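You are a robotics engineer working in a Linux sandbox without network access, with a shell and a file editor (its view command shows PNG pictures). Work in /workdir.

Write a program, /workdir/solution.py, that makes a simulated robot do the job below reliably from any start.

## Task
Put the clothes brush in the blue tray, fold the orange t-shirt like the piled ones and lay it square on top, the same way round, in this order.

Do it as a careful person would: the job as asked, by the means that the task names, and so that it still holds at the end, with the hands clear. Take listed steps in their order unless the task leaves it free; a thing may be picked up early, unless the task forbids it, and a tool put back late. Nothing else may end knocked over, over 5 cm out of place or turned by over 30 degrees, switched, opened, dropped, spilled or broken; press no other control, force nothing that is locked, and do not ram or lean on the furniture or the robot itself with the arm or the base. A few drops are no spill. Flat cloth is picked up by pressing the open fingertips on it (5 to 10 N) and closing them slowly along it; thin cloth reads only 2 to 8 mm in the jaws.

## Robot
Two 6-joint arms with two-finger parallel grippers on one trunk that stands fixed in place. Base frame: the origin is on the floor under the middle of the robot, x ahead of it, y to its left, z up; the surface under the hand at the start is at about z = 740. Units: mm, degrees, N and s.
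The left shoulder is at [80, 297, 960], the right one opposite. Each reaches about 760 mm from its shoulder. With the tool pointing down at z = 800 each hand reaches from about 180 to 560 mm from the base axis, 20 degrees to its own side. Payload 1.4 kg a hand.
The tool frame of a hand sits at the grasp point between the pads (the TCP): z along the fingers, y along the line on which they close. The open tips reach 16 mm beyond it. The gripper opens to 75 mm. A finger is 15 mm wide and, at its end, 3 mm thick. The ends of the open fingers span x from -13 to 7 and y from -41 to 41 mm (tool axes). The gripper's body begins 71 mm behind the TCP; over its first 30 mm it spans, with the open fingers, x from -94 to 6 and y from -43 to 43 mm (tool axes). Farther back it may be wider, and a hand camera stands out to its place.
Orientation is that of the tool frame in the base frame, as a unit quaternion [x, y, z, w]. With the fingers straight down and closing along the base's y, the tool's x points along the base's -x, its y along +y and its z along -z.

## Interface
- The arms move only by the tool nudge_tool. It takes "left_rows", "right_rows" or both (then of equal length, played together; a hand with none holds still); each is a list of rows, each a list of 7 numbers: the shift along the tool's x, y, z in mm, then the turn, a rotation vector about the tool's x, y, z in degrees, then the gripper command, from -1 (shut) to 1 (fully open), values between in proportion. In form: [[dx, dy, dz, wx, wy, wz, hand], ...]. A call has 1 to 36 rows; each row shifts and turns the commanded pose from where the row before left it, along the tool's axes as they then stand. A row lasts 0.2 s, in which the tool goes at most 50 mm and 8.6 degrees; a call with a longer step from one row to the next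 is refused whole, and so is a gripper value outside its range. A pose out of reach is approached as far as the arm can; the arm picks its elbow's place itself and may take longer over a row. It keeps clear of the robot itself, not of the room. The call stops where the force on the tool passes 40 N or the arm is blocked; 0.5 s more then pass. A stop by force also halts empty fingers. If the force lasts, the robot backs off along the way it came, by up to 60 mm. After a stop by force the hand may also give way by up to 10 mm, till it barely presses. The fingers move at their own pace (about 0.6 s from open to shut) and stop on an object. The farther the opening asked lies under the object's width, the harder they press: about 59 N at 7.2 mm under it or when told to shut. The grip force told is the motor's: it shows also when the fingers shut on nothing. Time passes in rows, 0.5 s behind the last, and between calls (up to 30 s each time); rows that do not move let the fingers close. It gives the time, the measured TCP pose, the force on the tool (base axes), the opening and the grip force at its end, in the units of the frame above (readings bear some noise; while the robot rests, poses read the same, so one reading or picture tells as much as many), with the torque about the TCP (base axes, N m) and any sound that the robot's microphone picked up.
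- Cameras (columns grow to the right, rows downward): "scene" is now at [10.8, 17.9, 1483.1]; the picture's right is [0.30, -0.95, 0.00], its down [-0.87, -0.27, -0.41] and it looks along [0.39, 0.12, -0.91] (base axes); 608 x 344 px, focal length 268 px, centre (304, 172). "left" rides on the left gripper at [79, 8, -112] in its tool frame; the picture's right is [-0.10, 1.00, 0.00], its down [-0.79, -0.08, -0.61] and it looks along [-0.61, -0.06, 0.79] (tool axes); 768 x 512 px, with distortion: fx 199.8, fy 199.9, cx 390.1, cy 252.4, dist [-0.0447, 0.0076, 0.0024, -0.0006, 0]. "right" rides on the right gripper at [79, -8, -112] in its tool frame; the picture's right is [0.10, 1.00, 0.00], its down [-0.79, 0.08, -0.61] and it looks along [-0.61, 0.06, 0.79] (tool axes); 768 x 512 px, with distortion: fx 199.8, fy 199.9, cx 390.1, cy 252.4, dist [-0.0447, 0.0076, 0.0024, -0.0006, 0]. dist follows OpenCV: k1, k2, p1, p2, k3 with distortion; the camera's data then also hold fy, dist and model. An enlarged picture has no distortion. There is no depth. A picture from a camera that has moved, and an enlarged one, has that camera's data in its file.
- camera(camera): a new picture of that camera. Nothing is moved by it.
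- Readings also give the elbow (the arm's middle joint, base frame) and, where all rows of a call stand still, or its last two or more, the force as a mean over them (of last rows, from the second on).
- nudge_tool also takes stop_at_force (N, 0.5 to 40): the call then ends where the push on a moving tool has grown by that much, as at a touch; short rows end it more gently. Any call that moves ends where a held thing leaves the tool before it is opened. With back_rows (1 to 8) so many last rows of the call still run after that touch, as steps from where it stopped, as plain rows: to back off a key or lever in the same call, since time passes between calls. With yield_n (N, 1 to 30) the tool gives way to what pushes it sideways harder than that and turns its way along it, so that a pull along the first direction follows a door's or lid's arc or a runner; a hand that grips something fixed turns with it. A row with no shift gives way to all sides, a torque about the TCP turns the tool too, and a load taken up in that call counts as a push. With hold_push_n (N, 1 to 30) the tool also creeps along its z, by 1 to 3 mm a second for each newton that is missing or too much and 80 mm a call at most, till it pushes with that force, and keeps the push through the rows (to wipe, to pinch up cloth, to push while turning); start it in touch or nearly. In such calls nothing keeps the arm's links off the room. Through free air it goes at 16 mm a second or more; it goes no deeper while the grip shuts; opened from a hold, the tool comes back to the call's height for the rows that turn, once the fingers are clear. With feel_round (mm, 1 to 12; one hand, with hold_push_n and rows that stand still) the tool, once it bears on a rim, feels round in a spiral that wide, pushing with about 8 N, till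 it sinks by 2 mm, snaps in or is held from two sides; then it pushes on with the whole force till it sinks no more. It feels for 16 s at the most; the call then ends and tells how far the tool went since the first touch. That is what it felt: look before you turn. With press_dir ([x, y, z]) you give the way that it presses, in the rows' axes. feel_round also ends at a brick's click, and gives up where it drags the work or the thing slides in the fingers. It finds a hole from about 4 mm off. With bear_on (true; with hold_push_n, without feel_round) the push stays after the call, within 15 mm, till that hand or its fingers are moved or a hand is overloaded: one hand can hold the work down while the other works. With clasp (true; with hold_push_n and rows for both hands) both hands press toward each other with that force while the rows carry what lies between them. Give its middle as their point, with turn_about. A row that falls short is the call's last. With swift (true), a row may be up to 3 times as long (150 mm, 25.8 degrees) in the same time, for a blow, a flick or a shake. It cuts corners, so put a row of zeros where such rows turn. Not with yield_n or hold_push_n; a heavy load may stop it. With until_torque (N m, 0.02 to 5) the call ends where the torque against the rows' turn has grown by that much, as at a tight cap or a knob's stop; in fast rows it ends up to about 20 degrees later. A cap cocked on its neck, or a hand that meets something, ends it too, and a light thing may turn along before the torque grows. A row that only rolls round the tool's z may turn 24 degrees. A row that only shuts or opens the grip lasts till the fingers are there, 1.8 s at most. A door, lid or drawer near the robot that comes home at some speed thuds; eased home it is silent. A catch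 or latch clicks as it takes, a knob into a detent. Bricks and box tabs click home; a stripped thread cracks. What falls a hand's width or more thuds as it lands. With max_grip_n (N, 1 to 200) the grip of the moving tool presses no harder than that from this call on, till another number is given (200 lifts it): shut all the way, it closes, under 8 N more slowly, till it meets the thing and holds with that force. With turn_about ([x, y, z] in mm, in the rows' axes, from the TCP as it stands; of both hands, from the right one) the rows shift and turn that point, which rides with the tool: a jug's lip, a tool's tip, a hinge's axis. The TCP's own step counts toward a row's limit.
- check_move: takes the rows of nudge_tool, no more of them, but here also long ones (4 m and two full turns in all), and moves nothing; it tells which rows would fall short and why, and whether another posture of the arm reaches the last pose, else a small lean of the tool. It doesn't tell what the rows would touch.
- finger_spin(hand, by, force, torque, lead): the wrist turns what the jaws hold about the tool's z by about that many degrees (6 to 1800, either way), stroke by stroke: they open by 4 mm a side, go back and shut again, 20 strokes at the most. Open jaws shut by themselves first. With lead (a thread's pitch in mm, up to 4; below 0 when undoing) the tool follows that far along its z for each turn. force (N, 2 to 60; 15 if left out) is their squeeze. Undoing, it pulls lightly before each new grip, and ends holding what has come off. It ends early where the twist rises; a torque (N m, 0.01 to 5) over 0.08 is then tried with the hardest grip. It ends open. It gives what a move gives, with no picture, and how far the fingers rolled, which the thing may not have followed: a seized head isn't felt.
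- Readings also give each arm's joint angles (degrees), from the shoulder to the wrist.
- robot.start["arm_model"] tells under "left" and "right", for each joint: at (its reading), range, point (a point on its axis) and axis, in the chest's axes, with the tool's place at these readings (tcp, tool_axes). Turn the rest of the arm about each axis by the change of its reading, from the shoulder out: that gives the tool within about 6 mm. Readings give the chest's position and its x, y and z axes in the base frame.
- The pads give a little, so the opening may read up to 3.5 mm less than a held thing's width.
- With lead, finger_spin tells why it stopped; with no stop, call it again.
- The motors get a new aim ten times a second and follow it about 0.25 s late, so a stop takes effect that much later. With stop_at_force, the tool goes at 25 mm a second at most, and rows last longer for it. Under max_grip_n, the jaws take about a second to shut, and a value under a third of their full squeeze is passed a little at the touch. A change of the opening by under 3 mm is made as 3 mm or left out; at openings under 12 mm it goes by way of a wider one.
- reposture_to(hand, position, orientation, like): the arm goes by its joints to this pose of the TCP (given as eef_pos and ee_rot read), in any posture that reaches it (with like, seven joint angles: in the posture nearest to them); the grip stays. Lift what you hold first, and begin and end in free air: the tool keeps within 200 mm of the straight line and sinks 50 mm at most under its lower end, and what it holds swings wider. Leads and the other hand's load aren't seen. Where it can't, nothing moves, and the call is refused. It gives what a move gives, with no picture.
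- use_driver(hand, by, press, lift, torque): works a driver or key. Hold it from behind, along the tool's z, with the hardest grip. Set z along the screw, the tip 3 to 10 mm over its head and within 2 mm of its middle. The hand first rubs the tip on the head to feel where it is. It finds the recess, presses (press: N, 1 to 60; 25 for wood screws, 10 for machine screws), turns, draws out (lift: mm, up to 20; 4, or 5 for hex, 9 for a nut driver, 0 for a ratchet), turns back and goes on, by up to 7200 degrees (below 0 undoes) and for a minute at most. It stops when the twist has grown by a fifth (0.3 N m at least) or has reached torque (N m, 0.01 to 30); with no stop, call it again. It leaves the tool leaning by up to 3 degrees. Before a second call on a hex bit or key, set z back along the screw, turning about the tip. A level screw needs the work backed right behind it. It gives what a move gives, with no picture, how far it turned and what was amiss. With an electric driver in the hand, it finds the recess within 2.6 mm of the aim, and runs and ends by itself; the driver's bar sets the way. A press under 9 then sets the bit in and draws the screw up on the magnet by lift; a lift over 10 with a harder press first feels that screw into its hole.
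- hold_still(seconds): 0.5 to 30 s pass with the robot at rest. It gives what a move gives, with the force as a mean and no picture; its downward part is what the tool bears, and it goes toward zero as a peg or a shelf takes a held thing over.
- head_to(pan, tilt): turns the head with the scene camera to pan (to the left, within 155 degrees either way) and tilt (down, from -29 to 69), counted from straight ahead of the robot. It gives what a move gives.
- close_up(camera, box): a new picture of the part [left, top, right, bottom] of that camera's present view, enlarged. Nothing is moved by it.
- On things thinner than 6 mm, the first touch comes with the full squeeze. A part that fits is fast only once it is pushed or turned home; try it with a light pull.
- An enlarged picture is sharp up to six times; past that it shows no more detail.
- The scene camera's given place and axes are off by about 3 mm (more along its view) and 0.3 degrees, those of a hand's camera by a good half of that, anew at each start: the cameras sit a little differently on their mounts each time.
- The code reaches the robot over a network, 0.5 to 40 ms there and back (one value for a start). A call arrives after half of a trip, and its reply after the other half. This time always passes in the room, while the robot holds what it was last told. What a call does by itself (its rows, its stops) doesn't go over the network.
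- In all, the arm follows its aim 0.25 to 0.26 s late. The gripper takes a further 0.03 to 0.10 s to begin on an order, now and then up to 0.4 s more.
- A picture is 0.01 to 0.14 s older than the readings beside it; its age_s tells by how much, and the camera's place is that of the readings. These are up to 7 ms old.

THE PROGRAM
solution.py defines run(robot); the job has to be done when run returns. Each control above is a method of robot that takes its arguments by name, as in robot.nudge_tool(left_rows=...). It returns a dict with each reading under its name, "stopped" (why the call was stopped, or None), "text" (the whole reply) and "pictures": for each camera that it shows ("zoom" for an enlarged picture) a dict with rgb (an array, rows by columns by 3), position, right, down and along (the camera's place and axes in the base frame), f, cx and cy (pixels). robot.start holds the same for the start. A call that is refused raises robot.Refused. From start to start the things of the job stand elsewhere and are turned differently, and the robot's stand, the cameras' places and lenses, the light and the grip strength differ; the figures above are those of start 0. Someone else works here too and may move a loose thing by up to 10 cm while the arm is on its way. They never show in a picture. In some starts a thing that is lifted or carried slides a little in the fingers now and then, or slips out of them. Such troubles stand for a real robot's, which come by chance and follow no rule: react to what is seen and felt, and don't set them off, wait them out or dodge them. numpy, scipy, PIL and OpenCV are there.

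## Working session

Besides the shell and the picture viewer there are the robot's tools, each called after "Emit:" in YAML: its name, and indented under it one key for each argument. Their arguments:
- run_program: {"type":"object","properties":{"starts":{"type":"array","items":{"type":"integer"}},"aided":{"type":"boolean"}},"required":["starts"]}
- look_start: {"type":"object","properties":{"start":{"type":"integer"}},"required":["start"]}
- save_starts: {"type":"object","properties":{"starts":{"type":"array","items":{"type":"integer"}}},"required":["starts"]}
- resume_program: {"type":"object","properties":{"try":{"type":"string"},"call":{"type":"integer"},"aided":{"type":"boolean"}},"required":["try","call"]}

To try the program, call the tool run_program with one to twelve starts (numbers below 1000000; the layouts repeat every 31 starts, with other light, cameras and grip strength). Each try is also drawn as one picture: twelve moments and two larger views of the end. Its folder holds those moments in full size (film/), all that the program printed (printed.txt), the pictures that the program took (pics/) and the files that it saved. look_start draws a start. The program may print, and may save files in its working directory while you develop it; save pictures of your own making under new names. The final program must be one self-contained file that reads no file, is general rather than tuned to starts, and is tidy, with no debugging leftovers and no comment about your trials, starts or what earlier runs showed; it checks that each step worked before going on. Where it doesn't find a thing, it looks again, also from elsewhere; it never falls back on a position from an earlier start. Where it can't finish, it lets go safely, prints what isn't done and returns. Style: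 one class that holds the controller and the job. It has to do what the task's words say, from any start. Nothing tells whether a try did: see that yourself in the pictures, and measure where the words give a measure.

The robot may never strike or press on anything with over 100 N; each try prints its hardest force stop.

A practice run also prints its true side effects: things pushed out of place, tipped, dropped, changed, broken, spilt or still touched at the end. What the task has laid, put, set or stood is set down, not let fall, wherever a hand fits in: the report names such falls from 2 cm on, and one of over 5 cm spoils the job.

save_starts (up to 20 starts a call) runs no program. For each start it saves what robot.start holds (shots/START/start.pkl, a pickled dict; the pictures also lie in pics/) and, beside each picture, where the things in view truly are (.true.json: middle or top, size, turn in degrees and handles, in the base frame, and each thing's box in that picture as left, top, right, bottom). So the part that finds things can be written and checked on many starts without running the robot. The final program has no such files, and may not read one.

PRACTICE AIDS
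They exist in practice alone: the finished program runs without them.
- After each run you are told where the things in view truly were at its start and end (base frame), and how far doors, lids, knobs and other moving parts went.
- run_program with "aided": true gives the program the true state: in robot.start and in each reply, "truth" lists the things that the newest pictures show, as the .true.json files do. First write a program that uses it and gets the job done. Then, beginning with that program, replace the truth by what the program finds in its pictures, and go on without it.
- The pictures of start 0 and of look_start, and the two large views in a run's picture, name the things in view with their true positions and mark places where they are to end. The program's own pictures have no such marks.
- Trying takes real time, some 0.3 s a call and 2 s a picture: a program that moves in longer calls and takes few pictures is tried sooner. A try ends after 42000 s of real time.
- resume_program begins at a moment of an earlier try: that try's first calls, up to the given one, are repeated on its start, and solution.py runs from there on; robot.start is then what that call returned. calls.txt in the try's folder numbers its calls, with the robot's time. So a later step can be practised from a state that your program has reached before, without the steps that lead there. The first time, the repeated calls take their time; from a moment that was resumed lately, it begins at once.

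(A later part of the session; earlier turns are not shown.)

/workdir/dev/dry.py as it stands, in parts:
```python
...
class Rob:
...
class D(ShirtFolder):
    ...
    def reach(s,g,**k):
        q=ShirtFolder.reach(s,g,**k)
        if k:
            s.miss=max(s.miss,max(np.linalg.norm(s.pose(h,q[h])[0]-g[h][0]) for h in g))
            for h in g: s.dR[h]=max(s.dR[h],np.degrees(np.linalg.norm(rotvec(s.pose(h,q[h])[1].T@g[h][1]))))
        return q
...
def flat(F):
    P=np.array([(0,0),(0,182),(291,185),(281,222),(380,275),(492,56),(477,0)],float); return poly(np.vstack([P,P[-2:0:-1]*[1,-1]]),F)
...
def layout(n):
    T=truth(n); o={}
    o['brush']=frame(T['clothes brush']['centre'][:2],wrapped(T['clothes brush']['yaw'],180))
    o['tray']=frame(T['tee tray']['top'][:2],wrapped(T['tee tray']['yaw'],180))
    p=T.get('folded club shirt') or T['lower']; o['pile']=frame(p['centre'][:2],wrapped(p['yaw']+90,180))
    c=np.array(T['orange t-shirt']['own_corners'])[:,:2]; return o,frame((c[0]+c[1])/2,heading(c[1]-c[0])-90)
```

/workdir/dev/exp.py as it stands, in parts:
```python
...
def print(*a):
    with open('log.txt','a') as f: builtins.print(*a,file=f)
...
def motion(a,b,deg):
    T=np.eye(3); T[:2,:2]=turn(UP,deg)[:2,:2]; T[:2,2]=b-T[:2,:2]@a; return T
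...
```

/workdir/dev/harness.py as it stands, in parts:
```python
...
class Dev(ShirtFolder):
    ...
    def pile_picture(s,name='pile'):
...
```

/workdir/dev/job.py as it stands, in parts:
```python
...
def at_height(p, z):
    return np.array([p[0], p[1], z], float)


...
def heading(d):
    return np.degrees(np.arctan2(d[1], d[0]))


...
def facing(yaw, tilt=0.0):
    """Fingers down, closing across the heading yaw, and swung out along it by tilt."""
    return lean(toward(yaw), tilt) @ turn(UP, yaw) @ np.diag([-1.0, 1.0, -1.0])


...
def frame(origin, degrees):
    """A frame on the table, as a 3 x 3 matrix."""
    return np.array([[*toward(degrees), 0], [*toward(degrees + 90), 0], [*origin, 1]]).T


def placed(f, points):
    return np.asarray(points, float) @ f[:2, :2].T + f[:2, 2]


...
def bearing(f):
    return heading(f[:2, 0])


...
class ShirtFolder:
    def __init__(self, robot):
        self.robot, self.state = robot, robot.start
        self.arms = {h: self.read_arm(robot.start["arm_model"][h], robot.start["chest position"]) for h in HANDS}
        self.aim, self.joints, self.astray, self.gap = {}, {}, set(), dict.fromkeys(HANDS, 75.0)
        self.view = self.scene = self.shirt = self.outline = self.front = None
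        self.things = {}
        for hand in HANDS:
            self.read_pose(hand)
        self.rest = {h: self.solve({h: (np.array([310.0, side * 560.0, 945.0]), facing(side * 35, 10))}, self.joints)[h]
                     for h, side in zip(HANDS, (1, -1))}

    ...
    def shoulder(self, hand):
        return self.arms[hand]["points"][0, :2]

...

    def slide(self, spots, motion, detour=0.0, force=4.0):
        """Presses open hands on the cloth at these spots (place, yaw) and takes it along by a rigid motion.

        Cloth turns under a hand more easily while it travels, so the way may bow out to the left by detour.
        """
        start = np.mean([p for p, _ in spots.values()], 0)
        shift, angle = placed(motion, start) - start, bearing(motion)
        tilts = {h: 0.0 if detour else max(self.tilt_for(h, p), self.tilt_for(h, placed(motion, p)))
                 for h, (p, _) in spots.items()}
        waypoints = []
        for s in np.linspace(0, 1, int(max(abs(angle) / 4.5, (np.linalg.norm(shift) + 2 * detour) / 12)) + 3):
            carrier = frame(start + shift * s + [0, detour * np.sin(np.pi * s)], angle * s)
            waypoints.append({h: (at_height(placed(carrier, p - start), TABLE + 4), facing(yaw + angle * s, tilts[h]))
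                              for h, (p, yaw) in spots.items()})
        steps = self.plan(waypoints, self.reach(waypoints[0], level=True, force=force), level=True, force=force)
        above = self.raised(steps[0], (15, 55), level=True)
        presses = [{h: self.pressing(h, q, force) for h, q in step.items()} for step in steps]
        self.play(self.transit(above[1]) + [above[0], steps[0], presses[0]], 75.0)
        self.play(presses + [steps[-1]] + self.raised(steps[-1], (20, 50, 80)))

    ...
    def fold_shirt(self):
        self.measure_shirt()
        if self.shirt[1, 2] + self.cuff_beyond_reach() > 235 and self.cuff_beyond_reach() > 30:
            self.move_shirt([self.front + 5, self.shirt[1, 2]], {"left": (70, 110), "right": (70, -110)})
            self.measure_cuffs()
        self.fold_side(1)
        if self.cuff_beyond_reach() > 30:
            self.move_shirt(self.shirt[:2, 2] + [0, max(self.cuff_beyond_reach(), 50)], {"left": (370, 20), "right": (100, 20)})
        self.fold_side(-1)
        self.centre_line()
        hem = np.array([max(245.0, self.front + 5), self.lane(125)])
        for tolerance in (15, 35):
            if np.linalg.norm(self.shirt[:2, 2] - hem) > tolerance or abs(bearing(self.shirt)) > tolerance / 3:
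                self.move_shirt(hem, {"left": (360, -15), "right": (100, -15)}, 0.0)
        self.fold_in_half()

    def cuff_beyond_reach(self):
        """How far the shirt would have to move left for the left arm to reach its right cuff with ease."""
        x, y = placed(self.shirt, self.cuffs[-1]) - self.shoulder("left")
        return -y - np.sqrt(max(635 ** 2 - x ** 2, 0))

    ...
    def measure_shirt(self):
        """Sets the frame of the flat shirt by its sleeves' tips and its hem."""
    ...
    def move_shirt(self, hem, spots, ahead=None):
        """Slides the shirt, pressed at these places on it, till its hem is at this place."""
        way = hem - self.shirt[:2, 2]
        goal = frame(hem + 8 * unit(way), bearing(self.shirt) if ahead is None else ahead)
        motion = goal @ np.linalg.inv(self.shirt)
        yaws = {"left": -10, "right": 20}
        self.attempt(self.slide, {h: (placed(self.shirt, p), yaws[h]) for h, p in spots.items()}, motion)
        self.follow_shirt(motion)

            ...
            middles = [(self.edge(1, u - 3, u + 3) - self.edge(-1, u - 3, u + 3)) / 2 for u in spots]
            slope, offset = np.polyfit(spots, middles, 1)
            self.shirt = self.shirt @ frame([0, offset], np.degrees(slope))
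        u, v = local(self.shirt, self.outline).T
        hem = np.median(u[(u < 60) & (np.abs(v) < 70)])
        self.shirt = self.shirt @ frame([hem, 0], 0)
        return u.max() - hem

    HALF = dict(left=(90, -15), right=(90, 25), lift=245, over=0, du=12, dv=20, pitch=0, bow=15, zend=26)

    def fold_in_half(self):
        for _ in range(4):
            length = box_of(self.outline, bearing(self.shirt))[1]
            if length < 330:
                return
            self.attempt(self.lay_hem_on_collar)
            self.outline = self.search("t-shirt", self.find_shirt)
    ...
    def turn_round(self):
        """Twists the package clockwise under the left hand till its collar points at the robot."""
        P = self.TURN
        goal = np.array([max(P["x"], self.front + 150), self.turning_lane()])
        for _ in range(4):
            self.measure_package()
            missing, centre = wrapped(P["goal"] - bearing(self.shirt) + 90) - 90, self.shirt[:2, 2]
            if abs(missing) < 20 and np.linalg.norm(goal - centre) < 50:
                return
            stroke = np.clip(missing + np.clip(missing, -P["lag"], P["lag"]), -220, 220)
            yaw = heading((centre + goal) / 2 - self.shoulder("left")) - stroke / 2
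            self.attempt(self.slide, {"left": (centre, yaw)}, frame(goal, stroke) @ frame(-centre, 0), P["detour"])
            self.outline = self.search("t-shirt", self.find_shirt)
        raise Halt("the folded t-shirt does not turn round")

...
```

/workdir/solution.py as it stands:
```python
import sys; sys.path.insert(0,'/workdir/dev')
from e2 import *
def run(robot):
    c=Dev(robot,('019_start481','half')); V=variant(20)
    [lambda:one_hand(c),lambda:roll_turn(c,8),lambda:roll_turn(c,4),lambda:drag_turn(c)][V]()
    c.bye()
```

```bash
cd /workdir; cat dev/harness.py; cat dev/dry.py dev/t1.py; cat dev/e2.py; cat dev/row.py
```

```text
import os,sys,time,pickle,builtins,re,traceback,glob
import job,vis
from job import *
def log(*a):
    with open('log.txt','a') as f: builtins.print(*a,file=f)
def startno(): return int(re.search(r'start(\d+)',os.getcwd())[1])
KEEP=('aim','joints','astray','gap','shirt','outline','front','things','cuffs','rest','arms')
class Rob:
    """counts and logs the calls"""
    def __init__(s,r,n=0): s.r=r; s.start=r.start; s.Refused=r.Refused; s.n=n; s.c=None; s.t0=time.time()
    def __getattr__(s,name):
        f=getattr(s.r,name)
        def g(**k):
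            s.n+=1; r=f(**k)
            if name in('nudge_tool','reposture_to'):
                fr=[x.name for x in traceback.extract_stack()[:-1] if x.name not in('play','g','attempt','<lambda>')]
                o=f"{s.n} [{r['clock']:.1f}/{time.time()-s.t0:.0f}] {fr[-1]} {'REPOSTURE ' if name[0]=='r' else ''}{r['stopped'] or ''}"
                for h in HANDS:
                    if h+'_rows' in k or k.get('hand')==h:
                        p=np.array(r[h+'_eef_pos']); R=Rotation.from_quat(r[h+'_ee_rot']).as_matrix()
                        o+=f" | {h[0]} {np.round(p+R@TIP).astype(int)} z{np.round(R[:,2],2)} F{np.round(r[h+'_contact_force']).astype(int)} w{r[h+'_grip_width']}"
                log(o)
                for l in r['text'].split('\n'):
                    kk=l.split(':')[0]
                    if not any(x in kk for x in ('clock','_eef','_ee_rot','_force','_torque','_grip','_joint','_elbow','joints allow','chest','head pan','_mean','truth','stops so far')): log('      !',l)
            return r
        return g
class Dev(ShirtFolder):
    def __init__(s,robot,resume=None):
        """resume: (try, name of a saved mark)"""
        saved=pickle.load(open(f'/workdir/runs/{resume[0]}/mark_{resume[1]}.pkl','rb')) if resume else None
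        R=Rob(robot,saved['n'] if saved else 0)
        if saved: R.start=saved['start']
        ShirtFolder.__init__(s,R); s.k=0; s.nudge=None
        if saved:
            for k in KEEP:
                if k in saved: setattr(s,k,saved[k])
            s.state=saved['state']; s.view=saved['view']; s.scene=saved['scene']
    def mark(s,name):
        strip=lambda d:{k:v for k,v in d.items() if k not in('pictures','truth')}
        d={k:getattr(s,k) for k in KEEP if hasattr(s,k)}; d.update(n=s.robot.n,start=strip(s.robot.start),state=strip(s.state),view=s.view,scene=s.scene)
        pickle.dump(d,open(f'mark_{name}.pkl','wb')); log('MARK',name,s.robot.n)
    def photograph(s,view=VIEWS[0]):
        p=ShirtFolder.photograph(s,view); s.last=p
        fr=[x.name for x in traceback.extract_stack()[:-1] if x.name not in('search','attempt','<lambda>','photograph','follow_shirt')]
        s.k+=1; tag=fr[-1]
        if tag in('confirm_unmoved',): vis.save(f'c{s.k:02d}_{fr[-2]}.png',p['rgb'])
        elif tag in('collar_drag',): vis.save(f'x{s.k:02d}_{tag}.png',p['rgb'])
        else: vis.save(f'x{s.k:02d}_{tag}.png',vis.topdown(p,170,800,-560,560,z=745,s=1.0))
        return p
    def attempt(s,action,*a):
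        try: action(*a)
        except Setback as e: log('SETBACK',action.__name__,e); s.let_go()
    def find_things(s,p,names):
        f=ShirtFolder.find_things(s,p,names)
        log('things',f and {k:(s.things[k][:2,2].round().tolist(),round(bearing(s.things[k]),1),np.round(box_of(f[k])[1:]).tolist()) for k in f}); return f
    def follow_shirt(s,motion=np.eye(3)):
        ShirtFolder.follow_shirt(s,motion); us=[15,70,130,190,250,310,370,420,455]
        log('shirt',s.shirt[:2,2].round(),round(bearing(s.shirt),1),'L',[int(s.edge(1,u-2,u+2)) for u in us],'R',[int(s.edge(-1,u-2,u+2)) for u in us])
    def search(s,name,finder):
        f=ShirtFolder.search(s,name,finder)
        if name=='t-shirt' and area(f)<75000:
            b=box_of(f); log('package',b[0][:2,2].round(),round(bearing(b[0]),1),np.round(b[1:]),'fill',round(area(f)/b[1]/b[2],3))
        return f
    def collar_drag(s,e):
        r=ShirtFolder.collar_drag(s,e); log('collar drag expected',round(e),'used',round(r)); return r
    def peek(s): s.snap('above')
    def measure_package(s):
        ShirtFolder.measure_package(s); log('packframe',s.shirt[:2,2].round(),round(bearing(s.shirt),1),np.ptp(local(s.shirt,s.outline),axis=0).round())
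    def measure_shirt(s):
        ShirtFolder.measure_shirt(s); log('flat',s.shirt[:2,2].round(),round(bearing(s.shirt),1),'beyond',round(s.cuff_beyond_reach()))
    def sight_error(s,hand,spot,**k):
        orig=s.from_above; got=[]
        s.from_above=lambda *a:(got.append(orig(*a)),got[-1])[1]
        r=ShirtFolder.sight_error(s,hand,spot,**k); del s.from_above
        im=np.clip(got[0].transpose(1,2,0)*200,0,255).astype(np.uint8)[::-1,::-1]; im=cv2.resize(im,None,fx=2,fy=2); w=im.shape[0]//2
        for o,col in ((0*r,(0,0,255)),(r,(0,255,0))):
            K=w-2*(s.outline+o-np.round(spot)); cv2.polylines(im,[K[:,::-1].astype(np.int32)],True,col,1)
        cv2.circle(im,(w,w),3,(255,255,0)); vis.save(f'h{s.k:02d}_{hand}.png',im); log('sight',hand,np.round(spot),r); return r
    def fold_shirt(s): s.mark('flat'); ShirtFolder.fold_shirt(s)
    def fold_in_half(s): s.mark('strip'); ShirtFolder.fold_in_half(s)
    def turn_round(s): s.mark('half'); ShirtFolder.turn_round(s)
    def carry(s): s.mark('turned'); ShirtFolder.carry(s)
    def pile_picture(s,name='pile'):
        s.park(); c=s.things['pile'][:2,2]
        px=s.project(s.scene,[[c[0]+x,c[1]+y,TABLE+30] for x in(-170,190) for y in(-180,180)]); size=s.scene['rgb'].shape[1::-1]
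        p=s.robot.close_up(camera='scene',box=np.r_[np.clip(px.min(0),0,size),np.clip(px.max(0),0,size)].tolist())['pictures']['zoom']
        x0,x1,y0,y1=int(c[0])-160,int(c[0])+170,int(c[1])-160,int(c[1])+160
        im=vis.topdown(p,x0,x1,y0,y1,z=795,s=1.5,grid=False).copy()
        K=placed(s.things['pile'],np.array([[1,1],[1,-1],[-1,-1],[-1,1]])/2*FOLDED_SIZE)
        cv2.polylines(im,[np.c_[(y1-K[:,1])*1.5,(x1-K[:,0])*1.5].astype(np.int32)],True,(0,255,0),1)
        s.k+=1; vis.save(f'x{s.k:02d}_{name}.png',im)
    def bye(s):
        s.park(); s.robot.head_to(pan=80,tilt=-20)
    def snap(s,name,box=((150,800),(-560,400))):
        px=s.project(s.scene,[[x,y,TABLE] for x in box[0] for y in box[1]]); size=s.scene['rgb'].shape[1::-1]
        p=s.robot.close_up(camera='scene',box=np.r_[np.clip(px.min(0),0,size),np.clip(px.max(0),0,size)].tolist())['pictures']['zoom']
        s.k+=1; vis.save(f'x{s.k:02d}_{name}.png',p['rgb'])
    def see(s): s.outline=s.search('t-shirt',s.find_shirt)
def variant(first): return int(os.path.basename(os.getcwd())[:3])-first
"""offline stand-in for the robot: plays rows exactly, to see what the planner does"""
import pickle,numpy as np,json,traceback
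from job import *
class Rob:
    start=pickle.load(open('/workdir/shots/0/start.pkl','rb'))
    class Refused(Exception): pass
class D(ShirtFolder):
    verbose=False; lim=(4,25,-5,30)
    def plan(s,w,start=None,**k):
        st=ShirtFolder.plan(s,w,start,**k)
        if 'margin' not in k and w:
            s.miss=max(s.miss,max(np.linalg.norm(s.pose(h,q[h])[0]-g[h][0]) for q,g in zip(st,w) for h in g))
            for h in w[0]: s.dR[h]=max(s.dR[h],max(np.degrees(np.linalg.norm(rotvec(s.pose(h,q[h])[1].T@g[h][1]))) for q,g in zip(st,w)))
        return st
    def reach(s,g,**k):
        q=ShirtFolder.reach(s,g,**k)
        if k:
            s.miss=max(s.miss,max(np.linalg.norm(s.pose(h,q[h])[0]-g[h][0]) for h in g))
            for h in g: s.dR[h]=max(s.dR[h],np.degrees(np.linalg.norm(rotvec(s.pose(h,q[h])[1].T@g[h][1]))))
        return q
    def __init__(s):
        s.miss=0; s.dR=dict(left=0,right=0); ShirtFolder.__init__(s,Rob()); s.joints.update(s.rest); s.rows=0; s.name=''
        for h in HANDS: s.aim[h]=[a[0] for a in s.forward(h,s.rest[h])[:2]]
    def play(s,steps,gaps=None):
        rows,ends=s.rows_for(steps,gaps if isinstance(gaps,list) else [gaps]*len(steps)); worst=99; jump=0
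        for st in steps:
            jump=max(jump,max(np.degrees(np.abs(st[h]-s.joints[h])).max() for h in st))
            s.joints.update(st); worst=min(worst,s.room({h:s.forward(h,s.joints[h])[2] for h in HANDS}).min())
        s.aim.update(ends[-1][0]); s.state=dict(s.state,left_grip_width=3,right_grip_width=38); s.rows+=len(ends)
        fr=[x.name for x in traceback.extract_stack()[:-1] if x.name not in('attempt','<module>')]
        if s.verbose or s.miss>s.lim[0] or max(s.dR.values())>s.lim[1] or worst<s.lim[2] or jump>s.lim[3]:
            print(f"   {s.name} {'/'.join(fr[-2:])}: rows {len(ends)} room {worst:.0f} miss {s.miss:.0f} dR {s.dR['left']:.0f}/{s.dR['right']:.0f} jump {jump:.0f}")
        s.miss=0; s.dR=dict(left=0,right=0)
    def confirm_unmoved(s,*a): pass
    def collar_drag(s,e): return e
    def sight_error(s,*a): return np.zeros(2)
def poly(P,F):
    P=np.array(P,float); P=np.vstack([P,P[:1]])
    return placed(F,np.vstack([np.linspace(a,b,int(np.linalg.norm(a-b))+1) for a,b in zip(P,P[1:])]))
def flat(F):
    P=np.array([(0,0),(0,182),(291,185),(281,222),(380,275),(492,56),(477,0)],float); return poly(np.vstack([P,P[-2:0:-1]*[1,-1]]),F)
def rect(F,u0,u1,w=210): return poly([(u0,w/2),(u1,w/2),(u1,-w/2),(u0,-w/2)],F)
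def truth(n):
    T={}
    for f in ('scene','left','right'):
        for t in json.load(open(f'/workdir/shots/{n%31}/pics/000_{f}.true.json'))['things']:
            if t['name']=='folded club shirt' and t['centre'][2]<765: t['name']='lower'
            T.setdefault(t['name'],t)
    return T
def layout(n):
    T=truth(n); o={}
    o['brush']=frame(T['clothes brush']['centre'][:2],wrapped(T['clothes brush']['yaw'],180))
    o['tray']=frame(T['tee tray']['top'][:2],wrapped(T['tee tray']['yaw'],180))
    p=T.get('folded club shirt') or T['lower']; o['pile']=frame(p['centre'][:2],wrapped(p['yaw']+90,180))
    c=np.array(T['orange t-shirt']['own_corners'])[:,:2]; return o,frame((c[0]+c[1])/2,heading(c[1]-c[0])-90)
from dry import *
import sys
for n in map(int,sys.argv[1:]):
    c=D(); c.things,F=layout(n); print(n,F[:2,2].round(),c.things['pile'][:2,2])
    c.name='brush'; c.move_brush({'brush':0,'tray':0}); c.park()
    c.search=lambda *a:flat(F)
    def side(s):
        c.outline=flat(c.shirt); c.name=f'hem{s}'
        c.flip(s,placed(c.shirt,[24,s*170]),[24,s*(2*c.HEM_LINE[s]-170)],0,0,0.8); c.park(); c.name=f'sleeve{s}'
        u,v=c.cuffs[s]; c.flip(s,placed(c.shirt,[u,v]),[u,2*s*c.SLEEVE_LINE[s]-v],35,-25,0.65); c.park(); c.shirt=frame([-6,0],0)@c.shirt
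        if s<0: c.outline=rect(c.shirt,0,485)
        c.name='slide'
    def follow(m): c.shirt=m@c.shirt; c.outline=placed(m,c.outline); c.park(); print('   slid to',c.shirt[:2,2].round())
    def half(): c.name='half'; c.lay_hem_on_collar(); c.park()
    c.follow_shirt=follow; c.fold_side=side; c.fold_in_half=half; c.fold_shirt()
    goal=np.array([max(c.TURN['x'],c.front+150),c.turning_lane()]); P=placed(c.shirt,[250,0]); c.name='twist'
    c.slide({'left':(P,heading((P+goal)/2-c.shoulder('left'))+105)},frame(goal,-210)@frame(-P,0),120); c.park()
    for a in (170,195):
        c.shirt=frame(goal,a); c.outline=rect(c.shirt,-125,125); c.name=f'carry{a}'; c.carry(); c.park()
from harness import *
def follow(c,goal,course,pace=20):
    course=np.array(course,float); way=np.r_[0,np.cumsum(np.linalg.norm(np.diff(course,axis=0)*[1,1,1,3],axis=1))]
    c.play(c.plan([goal(*(np.interp(m,way,k) for k in course.T)) for m in np.linspace(0,way[-1],int(way[-1]/pace)+2)[1:]]))
def lay_course(pile,hang,ang,end=15,start=25,zend=22,mu=0.4,top=PILE_TOP):
    final=end-122; out=[(*placed(pile,[final+hang+start,0]),top+hang+25,ang)]
    for lying in np.linspace(1,hang-15,30):
        sag,free=mu*lying,hang-lying; run,h=lying+sag*np.arcsinh(free/sag),np.hypot(free,sag)-sag
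        out.append((*placed(pile,[final+hang-run+start*(1-run/hang),0]),top+zend*run/hang+h,ang))
    return out
def one_hand(c,gap=45.,inset=12):
    B,L,w=box_of(c.outline,0); u,v=local(B,c.outline).T; a=bearing(B)
    A=placed(B,[u[np.abs(v)<8].min()+inset,0]); R=c.pinch({'right':(A,facing(a+90,5))},gap,8.,TABLE+5)['right']
    g=lambda x,y,z,t:{'right':(np.array([x,y,z]),turn(UP,t)@R)}
    hang=L-22; high=PILE_TOP+hang+25; pile=c.things['pile']; lay=lay_course(pile,hang,bearing(pile)-a-180)
    follow(c,g,[(*A,TABLE+5,0),(*(A+[20,0]),TABLE+90,0),(*(A+[40,-20]),high,0)]); c.snap('hang')
    follow(c,g,[(*(A+[40,-20]),high,0),lay[0]]); c.snap('above')
    follow(c,g,lay,15); c.release(['right'],35.); c.pile_picture()
def roll_turn(c,force,total=-200,goal=(380,50),loops=1,r=55,z=TABLE+3,gap=75.):
    B,L,w=box_of(c.outline,0); P=B[:2,2]; goal=np.array(goal,float)
    yaw=heading((P+goal)/2-c.shoulder('left'))-total/2; way=[]
    for s in np.linspace(0,1,50):
        p=P+(goal-P)*s+r*np.array([np.cos(2*np.pi*loops*s)-1,np.sin(2*np.pi*loops*s)])*[0.6,1]
        way.append({'left':(at_height(p,z),facing(yaw+total*s))})
    st=c.plan(way,c.reach(way[0],level=True,force=force),level=True,force=force); ab=c.raised(st[0],(15,55),level=True)
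    pr=[{h:c.pressing(h,q,force) for h,q in s.items()} for s in st]
    c.play(c.transit(ab[1])+[ab[0],st[0],pr[0]],gap); c.play(pr); c.play([st[-1]]+c.raised(st[-1],(20,50,80))); c.see()
def drag_turn(c,lift=60,total=-185,goal=(400,60),gap=45.):
    B,L,w=box_of(c.outline,0); u,v=local(B,c.outline).T; a=bearing(B); P=B[:2,2]; goal=np.array(goal,float)
    A=placed(B,[u[np.abs(v)<8].min()+12,0]); rad=np.linalg.norm(A-P)
    R=c.pinch({'left':(A,facing(a+90,0))},gap,8.,TABLE+5)['left']
    g=lambda x,y,z,t:{'left':(np.array([x,y,z]),turn(UP,t)@R)}
    course=[(*A,TABLE+5,0)]
    for s in np.linspace(0,1,25):
        course.append((*(P+(goal-[30,0]-P)*min(1,1.5*s)+rad*toward(a+180+total*s)),TABLE+lift,total*s))
    course.append((*(goal+rad*toward(a+180+total)+[10,0]),TABLE+18,total))
    follow(c,g,course,15); c.release(['left'],35.); c.see()
import sys,glob,cv2,numpy as np,os
# row.py run starts pattern x0 x1 y0 y1 scale [cols]: the maps (x 170..800, y -560..560) of each start, one row a start
run,starts,pat=sys.argv[1],sys.argv[2],sys.argv[3].split(','); x0,x1,y0,y1=map(int,sys.argv[4:8]); sc=float(sys.argv[8]); cols=int(sys.argv[9]) if len(sys.argv)>9 else 0
ds=sorted(glob.glob(f'/workdir/runs/{run}_start*')) if starts=='all' else [d for s in starts.split(',') for r in run.split(',') for d in glob.glob(f'/workdir/runs/{r}_start{s}')]
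rows=[]; H,W=int((x1-x0)*sc),int((y1-y0)*sc)
for d in ds:
    r=[]
    fs=[]
    for p in pat:
        last=p.endswith('$'); g=sorted(glob.glob(f'{d}/x*{p.rstrip("$")}*.png')); fs+=g[-1:] if last else g
    for f in sorted(set(fs)):
        im=cv2.imread(f)
        if im.shape[:2]==(630,1120): im=im[800-x1:800-x0,560-y1:560-y0]
        im=np.clip(im*(205/np.percentile(im,92)),0,255).astype(np.uint8)
        k=min(H/im.shape[0],W/im.shape[1]); im=cv2.resize(im,(min(W,round(im.shape[1]*k)),min(H,round(im.shape[0]*k))),interpolation=cv2.INTER_AREA); im=np.pad(im,((0,H-im.shape[0]),(0,W-im.shape[1]),(0,0)))
        cv2.putText(im,os.path.basename(d).replace('_start',':')+' '+os.path.basename(f)[1:9],(3,12),0,0.42,(0,0,0),1); r.append(im)
    rows.append(r)
if cols: a=[i for r in rows for i in r]; rows=[a[i:i+cols] for i in range(0,len(a),cols)]
n=max(map(len,rows)); cv2.imwrite('/workdir/dev/t.png',np.vstack([np.hstack(r+[np.zeros((H,W,3),np.uint8)]*(n-len(r))) for r in rows]))
```

```bash
cd /workdir/dev; python -c "
from dry import *
m=Rob.start['arm_model']['left']
print(m['range'],m['at'])
c=D()
P=np.array([495.,70]); goal=np.array([365.,40])
for total in (-210,-200,-180):
  yaw=heading((P+goal)/2-c.shoulder('left'))-total/2
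  q=c.reach({'left':(at_height(P,744),facing(yaw))},level=True,force=4)
  print(total,yaw,np.degrees(q['left']).round(),c.dR); c.dR=dict(left=0,right=0)
"; python t1.py 0 4 12 16 24
```

```text
[[-148.0, 173.0], [-88.0, 118.0], [0.0, 0.0], [2.0, 175.0], [-88.0, 88.0], [2.0, 178.0], [-118.0, 118.0]] [8.13, 17.64, 0.0, 90.39, 71.8, 90.42, 8.0]
-210 71.49974777622596 [23. 61. 63. 56. 90. 94.] {'left': np.float64(0.22808218271485906), 'right': 0}
-200 66.49974777622596 [23. 62. 61. 57. 90. 89.] {'left': np.float64(0.19929050357386124), 'right': 0}
-180 56.49974777622596 [23. 64. 57. 59. 90. 79.] {'left': np.float64(0.14839783853063954), 'right': 0}
0 [194. 227.] [ 323. -282.]
   slid to [248.  63.]
   twist slide: rows 19 room 99 miss 0 dR 135/0 jump 11
4 [294. 227.] [ 412. -257.]
   slid to [249. 227.]
   slide move_shirt/slide: rows 35 room -0 miss 0 dR 5/25 jump 13
   slid to [243. 285.]
   slid to [258.  62.]
   twist slide: rows 19 room 99 miss 0 dR 135/0 jump 11
   carry170 carry/follow: rows 16 room 88 miss 0 dR 33/25 jump 5
   carry170 carry/follow: rows 24 room 81 miss 0 dR 31/23 jump 9
   carry195 carry/follow: rows 17 room 86 miss 0 dR 33/22 jump 10
   carry195 carry/follow: rows 24 room 80 miss 0 dR 31/20 jump 9
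12 [294. 277.] [ 419. -221.]
   slid to [249. 277.]
   slid to [258.  62.]
   twist slide: rows 19 room 99 miss 0 dR 132/0 jump 11
   carry170 carry/follow: rows 16 room 91 miss 0 dR 30/25 jump 5
   carry170 carry/follow: rows 24 room 86 miss 0 dR 28/23 jump 10
   carry195 carry/pinch: rows 22 room 53 miss 0 dR 0/73 jump 7
   carry195 carry/follow: rows 17 room 62 miss 0 dR 30/10 jump 8
   carry195 carry/follow: rows 24 room 13 miss 0 dR 28/1 jump 11
16 [234.  58.] [ 366. -425.]
   slid to [189.  58.]
   slid to [183. 167.]
   slid to [250.  63.]
   twist slide: rows 19 room 99 miss 0 dR 135/0 jump 11
   carry170 carry/follow: rows 25 room 97 miss 1 dR 67/34 jump 16
   carry170 carry/follow: rows 24 room 35 miss 1 dR 63/32 jump 7
   carry195 carry/follow: rows 26 room 89 miss 1 dR 67/31 jump 17
   carry195 carry/follow: rows 24 room 35 miss 1 dR 63/29 jump 7
24 [244. 277.] [ 366. -231.]
   slid to [246.  86.]
   twist slide: rows 18 room 99 miss 0 dR 134/0 jump 11
```

```bash
cd /workdir/dev; cat > t5.py <<'E'
from dry import *
for n in range(31):
    c=D(); c.things,F=layout(n); c.search=lambda *a:flat(F); c.measure_shirt()
    b=c.cuff_beyond_reach(); cu=placed(c.shirt,c.cuffs[-1]); d=np.linalg.norm(cu-c.shoulder('left'))
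    c.shirt=frame([-37,0],0)@c.shirt
    print(n,F[:2,2].round(),round(bearing(F)),'pile',c.things['pile'][:2,2].round(),round(bearing(c.things['pile'])),'tray',c.things['tray'][:2,2].round(),'cuff',cu.round(),round(d),'beyond',round(b),'after pull',round(c.cuff_beyond_reach()))
E
python t5.py
```

```text
0 [194. 227.] 3 pile [ 323. -282.] 4 tray [ 603. -215.] cuff [582. -10.] 607 beyond -52 after pull -100
1 [194. 177.] 3 pile [ 310. -307.] 4 tray [ 542. -237.] cuff [582. -60.] 634 beyond -2 after pull -50
2 [194.  77.] 3 pile [ 304. -424.] 0 tray [ 602. -343.] cuff [ 582. -160.] 696 beyond 98 after pull 50
3 [194. 127.] 3 pile [ 322. -346.] 6 tray [ 600. -259.] cuff [ 582. -110.] 664 beyond 48 after pull 0
4 [294. 227.] 3 pile [ 412. -257.] 3 tray [ 636. -230.] cuff [682. -10.] 695 beyond 182 after pull 63
5 [294. 227.] 3 pile [ 421. -230.] 7 tray [ 640. -183.] cuff [682. -10.] 695 beyond 182 after pull 63
6 [244. 227.] 3 pile [ 364. -304.] 1 tray [ 705. -185.] cuff [632. -10.] 651 beyond 34 after pull -32
7 [244. 227.] 3 pile [ 365. -274.] 3 tray [ 603. -201.] cuff [632. -10.] 651 beyond 34 after pull -32
8 [208. 108.] 2 pile [ 318. -365.] 1 tray [ 581. -311.] cuff [ 592. -133.] 686 beyond 86 after pull 35
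9 [194. 127.] 3 pile [ 307. -395.] 2 tray [ 617. -274.] cuff [ 582. -110.] 664 beyond 48 after pull 0
10 [244. 227.] 3 pile [ 362. -289.] 1 tray [ 599. -212.] cuff [632. -10.] 651 beyond 34 after pull -32
11 [194. 227.] 3 pile [ 325. -258.] 1 tray [ 611. -224.] cuff [582. -10.] 607 beyond -52 after pull -100
12 [294. 277.] 3 pile [ 419. -221.] 3 tray [ 700. -183.] cuff [682.  40.] 674 beyond 132 after pull 13
13 [244. 227.] 3 pile [ 373. -271.] 4 tray [ 624. -212.] cuff [632. -10.] 651 beyond 34 after pull -32
14 [280. 260.] 3 pile [ 415. -218.] 0 tray [ 627. -171.] cuff [668.  25.] 667 beyond 92 after pull -3
15 [244. 177.] 3 pile [ 374. -306.] -1 tray [ 612. -261.] cuff [632. -60.] 676 beyond 84 after pull 18
16 [234.  58.] 4 pile [ 366. -425.] 1 tray [ 609. -375.] cuff [ 624. -175.] 737 beyond 183 after pull 121
17 [194. 127.] 3 pile [ 316. -367.] 2 tray [ 530. -252.] cuff [ 582. -110.] 664 beyond 48 after pull 0
18 [240.  56.] 4 pile [ 356. -413.] 2 tray [ 612. -322.] cuff [ 630. -177.] 743 beyond 197 after pull 132
19 [194. 227.] 3 pile [ 306. -269.] 3 tray [ 542. -168.] cuff [582. -10.] 607 beyond -52 after pull -100
20 [194. 127.] 3 pile [ 316. -389.] 8 tray [ 550. -260.] cuff [ 582. -110.] 664 beyond 48 after pull 0
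21 [244. 177.] 3 pile [ 370. -341.] -4 tray [ 589. -308.] cuff [632. -60.] 676 beyond 84 after pull 18
22 [201. 202.] 4 pile [ 322. -258.] 3 tray [ 548. -186.] cuff [594. -26.] 626 beyond -18 after pull -69
23 [294. 227.] 3 pile [ 414. -285.] 5 tray [ 682. -152.] cuff [682. -10.] 695 beyond 182 after pull 63
24 [244. 277.] 3 pile [ 366. -231.] 3 tray [ 627. -124.] cuff [632.  40.] 628 beyond -16 after pull -82
25 [194. 227.] 3 pile [ 320. -272.] 6 tray [ 550. -153.] cuff [582. -10.] 607 beyond -52 after pull -100
26 [194. 227.] 3 pile [ 310. -267.] -1 tray [ 642. -153.] cuff [582. -10.] 607 beyond -52 after pull -100
27 [194. 227.] 3 pile [ 310. -253.] 0 tray [ 558. -204.] cuff [582. -10.] 607 beyond -52 after pull -100
28 [244. 277.] 3 pile [ 368. -219.] 7 tray [ 647. -142.] cuff [632.  40.] 628 beyond -16 after pull -82
29 [194. 177.] 3 pile [ 314. -306.] -1 tray [ 624. -210.] cuff [582. -60.] 634 beyond -2 after pull -50
30 [210. 212.] 2 pile [ 320. -296.] -4 tray [ 562. -202.] cuff [594. -29.] 627 beyond -15 after pull -66
```

```bash
cd /workdir/dev; python - <<'E'
s=open('job.py').read()
s=s.replace('''    def slide(self, spots, motion, detour=0.0, force=4.0):
        """Presses open hands on the cloth at these spots (place, yaw) and takes it along by a rigid motion.
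''','''    def slide(self, spots, motion, angle, detour=0.0, force=4.0):
        """Presses open hands on the cloth at these spots (place, yaw) and takes it along by a motion that turns by angle.
''')
s=s.replace("shift, angle = placed(motion, start) - start, bearing(motion)","shift = placed(motion, start) - start")
s=s.replace("for h, p in spots.items()}, motion)","for h, p in spots.items()}, motion, bearing(motion))")
s=s.replace('frame(goal, stroke) @ frame(-centre, 0), P["detour"])','frame(goal, stroke) @ frame(-centre, 0), stroke, P["detour"])')
s=s.replace("self.cuff_beyond_reach() > 235 and self.cuff_beyond_reach() > 30:","self.cuff_beyond_reach() > 335:")
s=s.replace("lift=245, over=0,","lift=245, over=-10,")
s=s.replace("self.view = self.scene = self.shirt = self.outline = self.front = None","self.view = self.scene = self.shirt = self.outline = self.cuffs = self.front = None")
open('job.py','w').write(s)
s=open('t1.py').read()
s=s.replace("frame(goal,-210)@frame(-P,0),120)","frame(goal,-210)@frame(-P,0),-210,120)").replace("for a in (170,195)","for a in (170,185)")
open('t1.py','w').write(s)
E
python t1.py 0 4 6 12 14 16 21 24 28
```

```text
0 [194. 227.] [ 323. -282.]
   slid to [248.  63.]
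4 [294. 227.] [ 412. -257.]
   slid to [249. 227.]
   slide move_shirt/slide: rows 35 room -0 miss 0 dR 5/25 jump 13
   slid to [243. 285.]
   slid to [258.  62.]
   carry170 carry/follow: rows 16 room 88 miss 0 dR 33/25 jump 5
   carry170 carry/follow: rows 24 room 81 miss 0 dR 31/23 jump 9
   carry185 carry/follow: rows 16 room 89 miss 0 dR 33/22 jump 6
   carry185 carry/follow: rows 24 room 81 miss 0 dR 31/20 jump 9
6 [244. 227.] [ 364. -304.]
   slid to [246.  62.]
   carry170 carry/follow: rows 18 room 86 miss 0 dR 33/23 jump 5
   carry170 carry/follow: rows 24 room 35 miss 0 dR 31/21 jump 8
   carry185 carry/follow: rows 18 room 94 miss 0 dR 33/21 jump 8
   carry185 carry/follow: rows 24 room 37 miss 0 dR 31/19 jump 8
12 [294. 277.] [ 419. -221.]
   slid to [249. 277.]
   slid to [258.  62.]
   carry170 carry/follow: rows 16 room 91 miss 0 dR 30/25 jump 5
   carry170 carry/follow: rows 24 room 86 miss 0 dR 28/23 jump 10
   carry185 carry/follow: rows 16 room 91 miss 0 dR 30/21 jump 5
   carry185 carry/follow: rows 24 room 86 miss 0 dR 28/19 jump 10
14 [280. 260.] [ 415. -218.]
   slid to [234. 261.]
   slid to [246.  62.]
   carry170 carry/follow: rows 16 room 89 miss 0 dR 31/23 jump 5
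   carry170 carry/follow: rows 24 room 85 miss 0 dR 29/21 jump 10
   carry185 carry/follow: rows 17 room 89 miss 0 dR 31/19 jump 5
   carry185 carry/follow: rows 24 room 86 miss 0 dR 29/17 jump 10
16 [234.  58.] [ 366. -425.]
   slid to [228. 238.]
   slid to [246.  62.]
   carry170 carry/follow: rows 25 room 97 miss 1 dR 67/34 jump 16
   carry170 carry/follow: rows 24 room 35 miss 1 dR 63/32 jump 7
   carry185 carry/follow: rows 25 room 93 miss 1 dR 67/31 jump 17
   carry185 carry/follow: rows 24 room 35 miss 1 dR 63/29 jump 7
21 [244. 177.] [ 370. -341.]
   slid to [238. 257.]
   slid to [246.  62.]
   carry170 carry/follow: rows 20 room 97 miss 0 dR 46/25 jump 7
   carry170 carry/follow: rows 24 room 41 miss 0 dR 44/23 jump 8
   carry185 carry/follow: rows 21 room 94 miss 0 dR 46/22 jump 8
   carry185 carry/follow: rows 24 room 35 miss 0 dR 44/20 jump 8
24 [244. 277.] [ 366. -231.]
   slid to [246.  86.]
28 [244. 277.] [ 368. -219.]
   slid to [246.  79.]
```

```bash
cd /workdir; cat > dev/full.py <<'E'
import sys; sys.path.insert(0,'/workdir/dev')
from harness import *
def run(robot):
    c=Dev(robot); c.run(); c.pile_picture()
E
cp dev/full.py solution.py
```

```text
(no output)
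```

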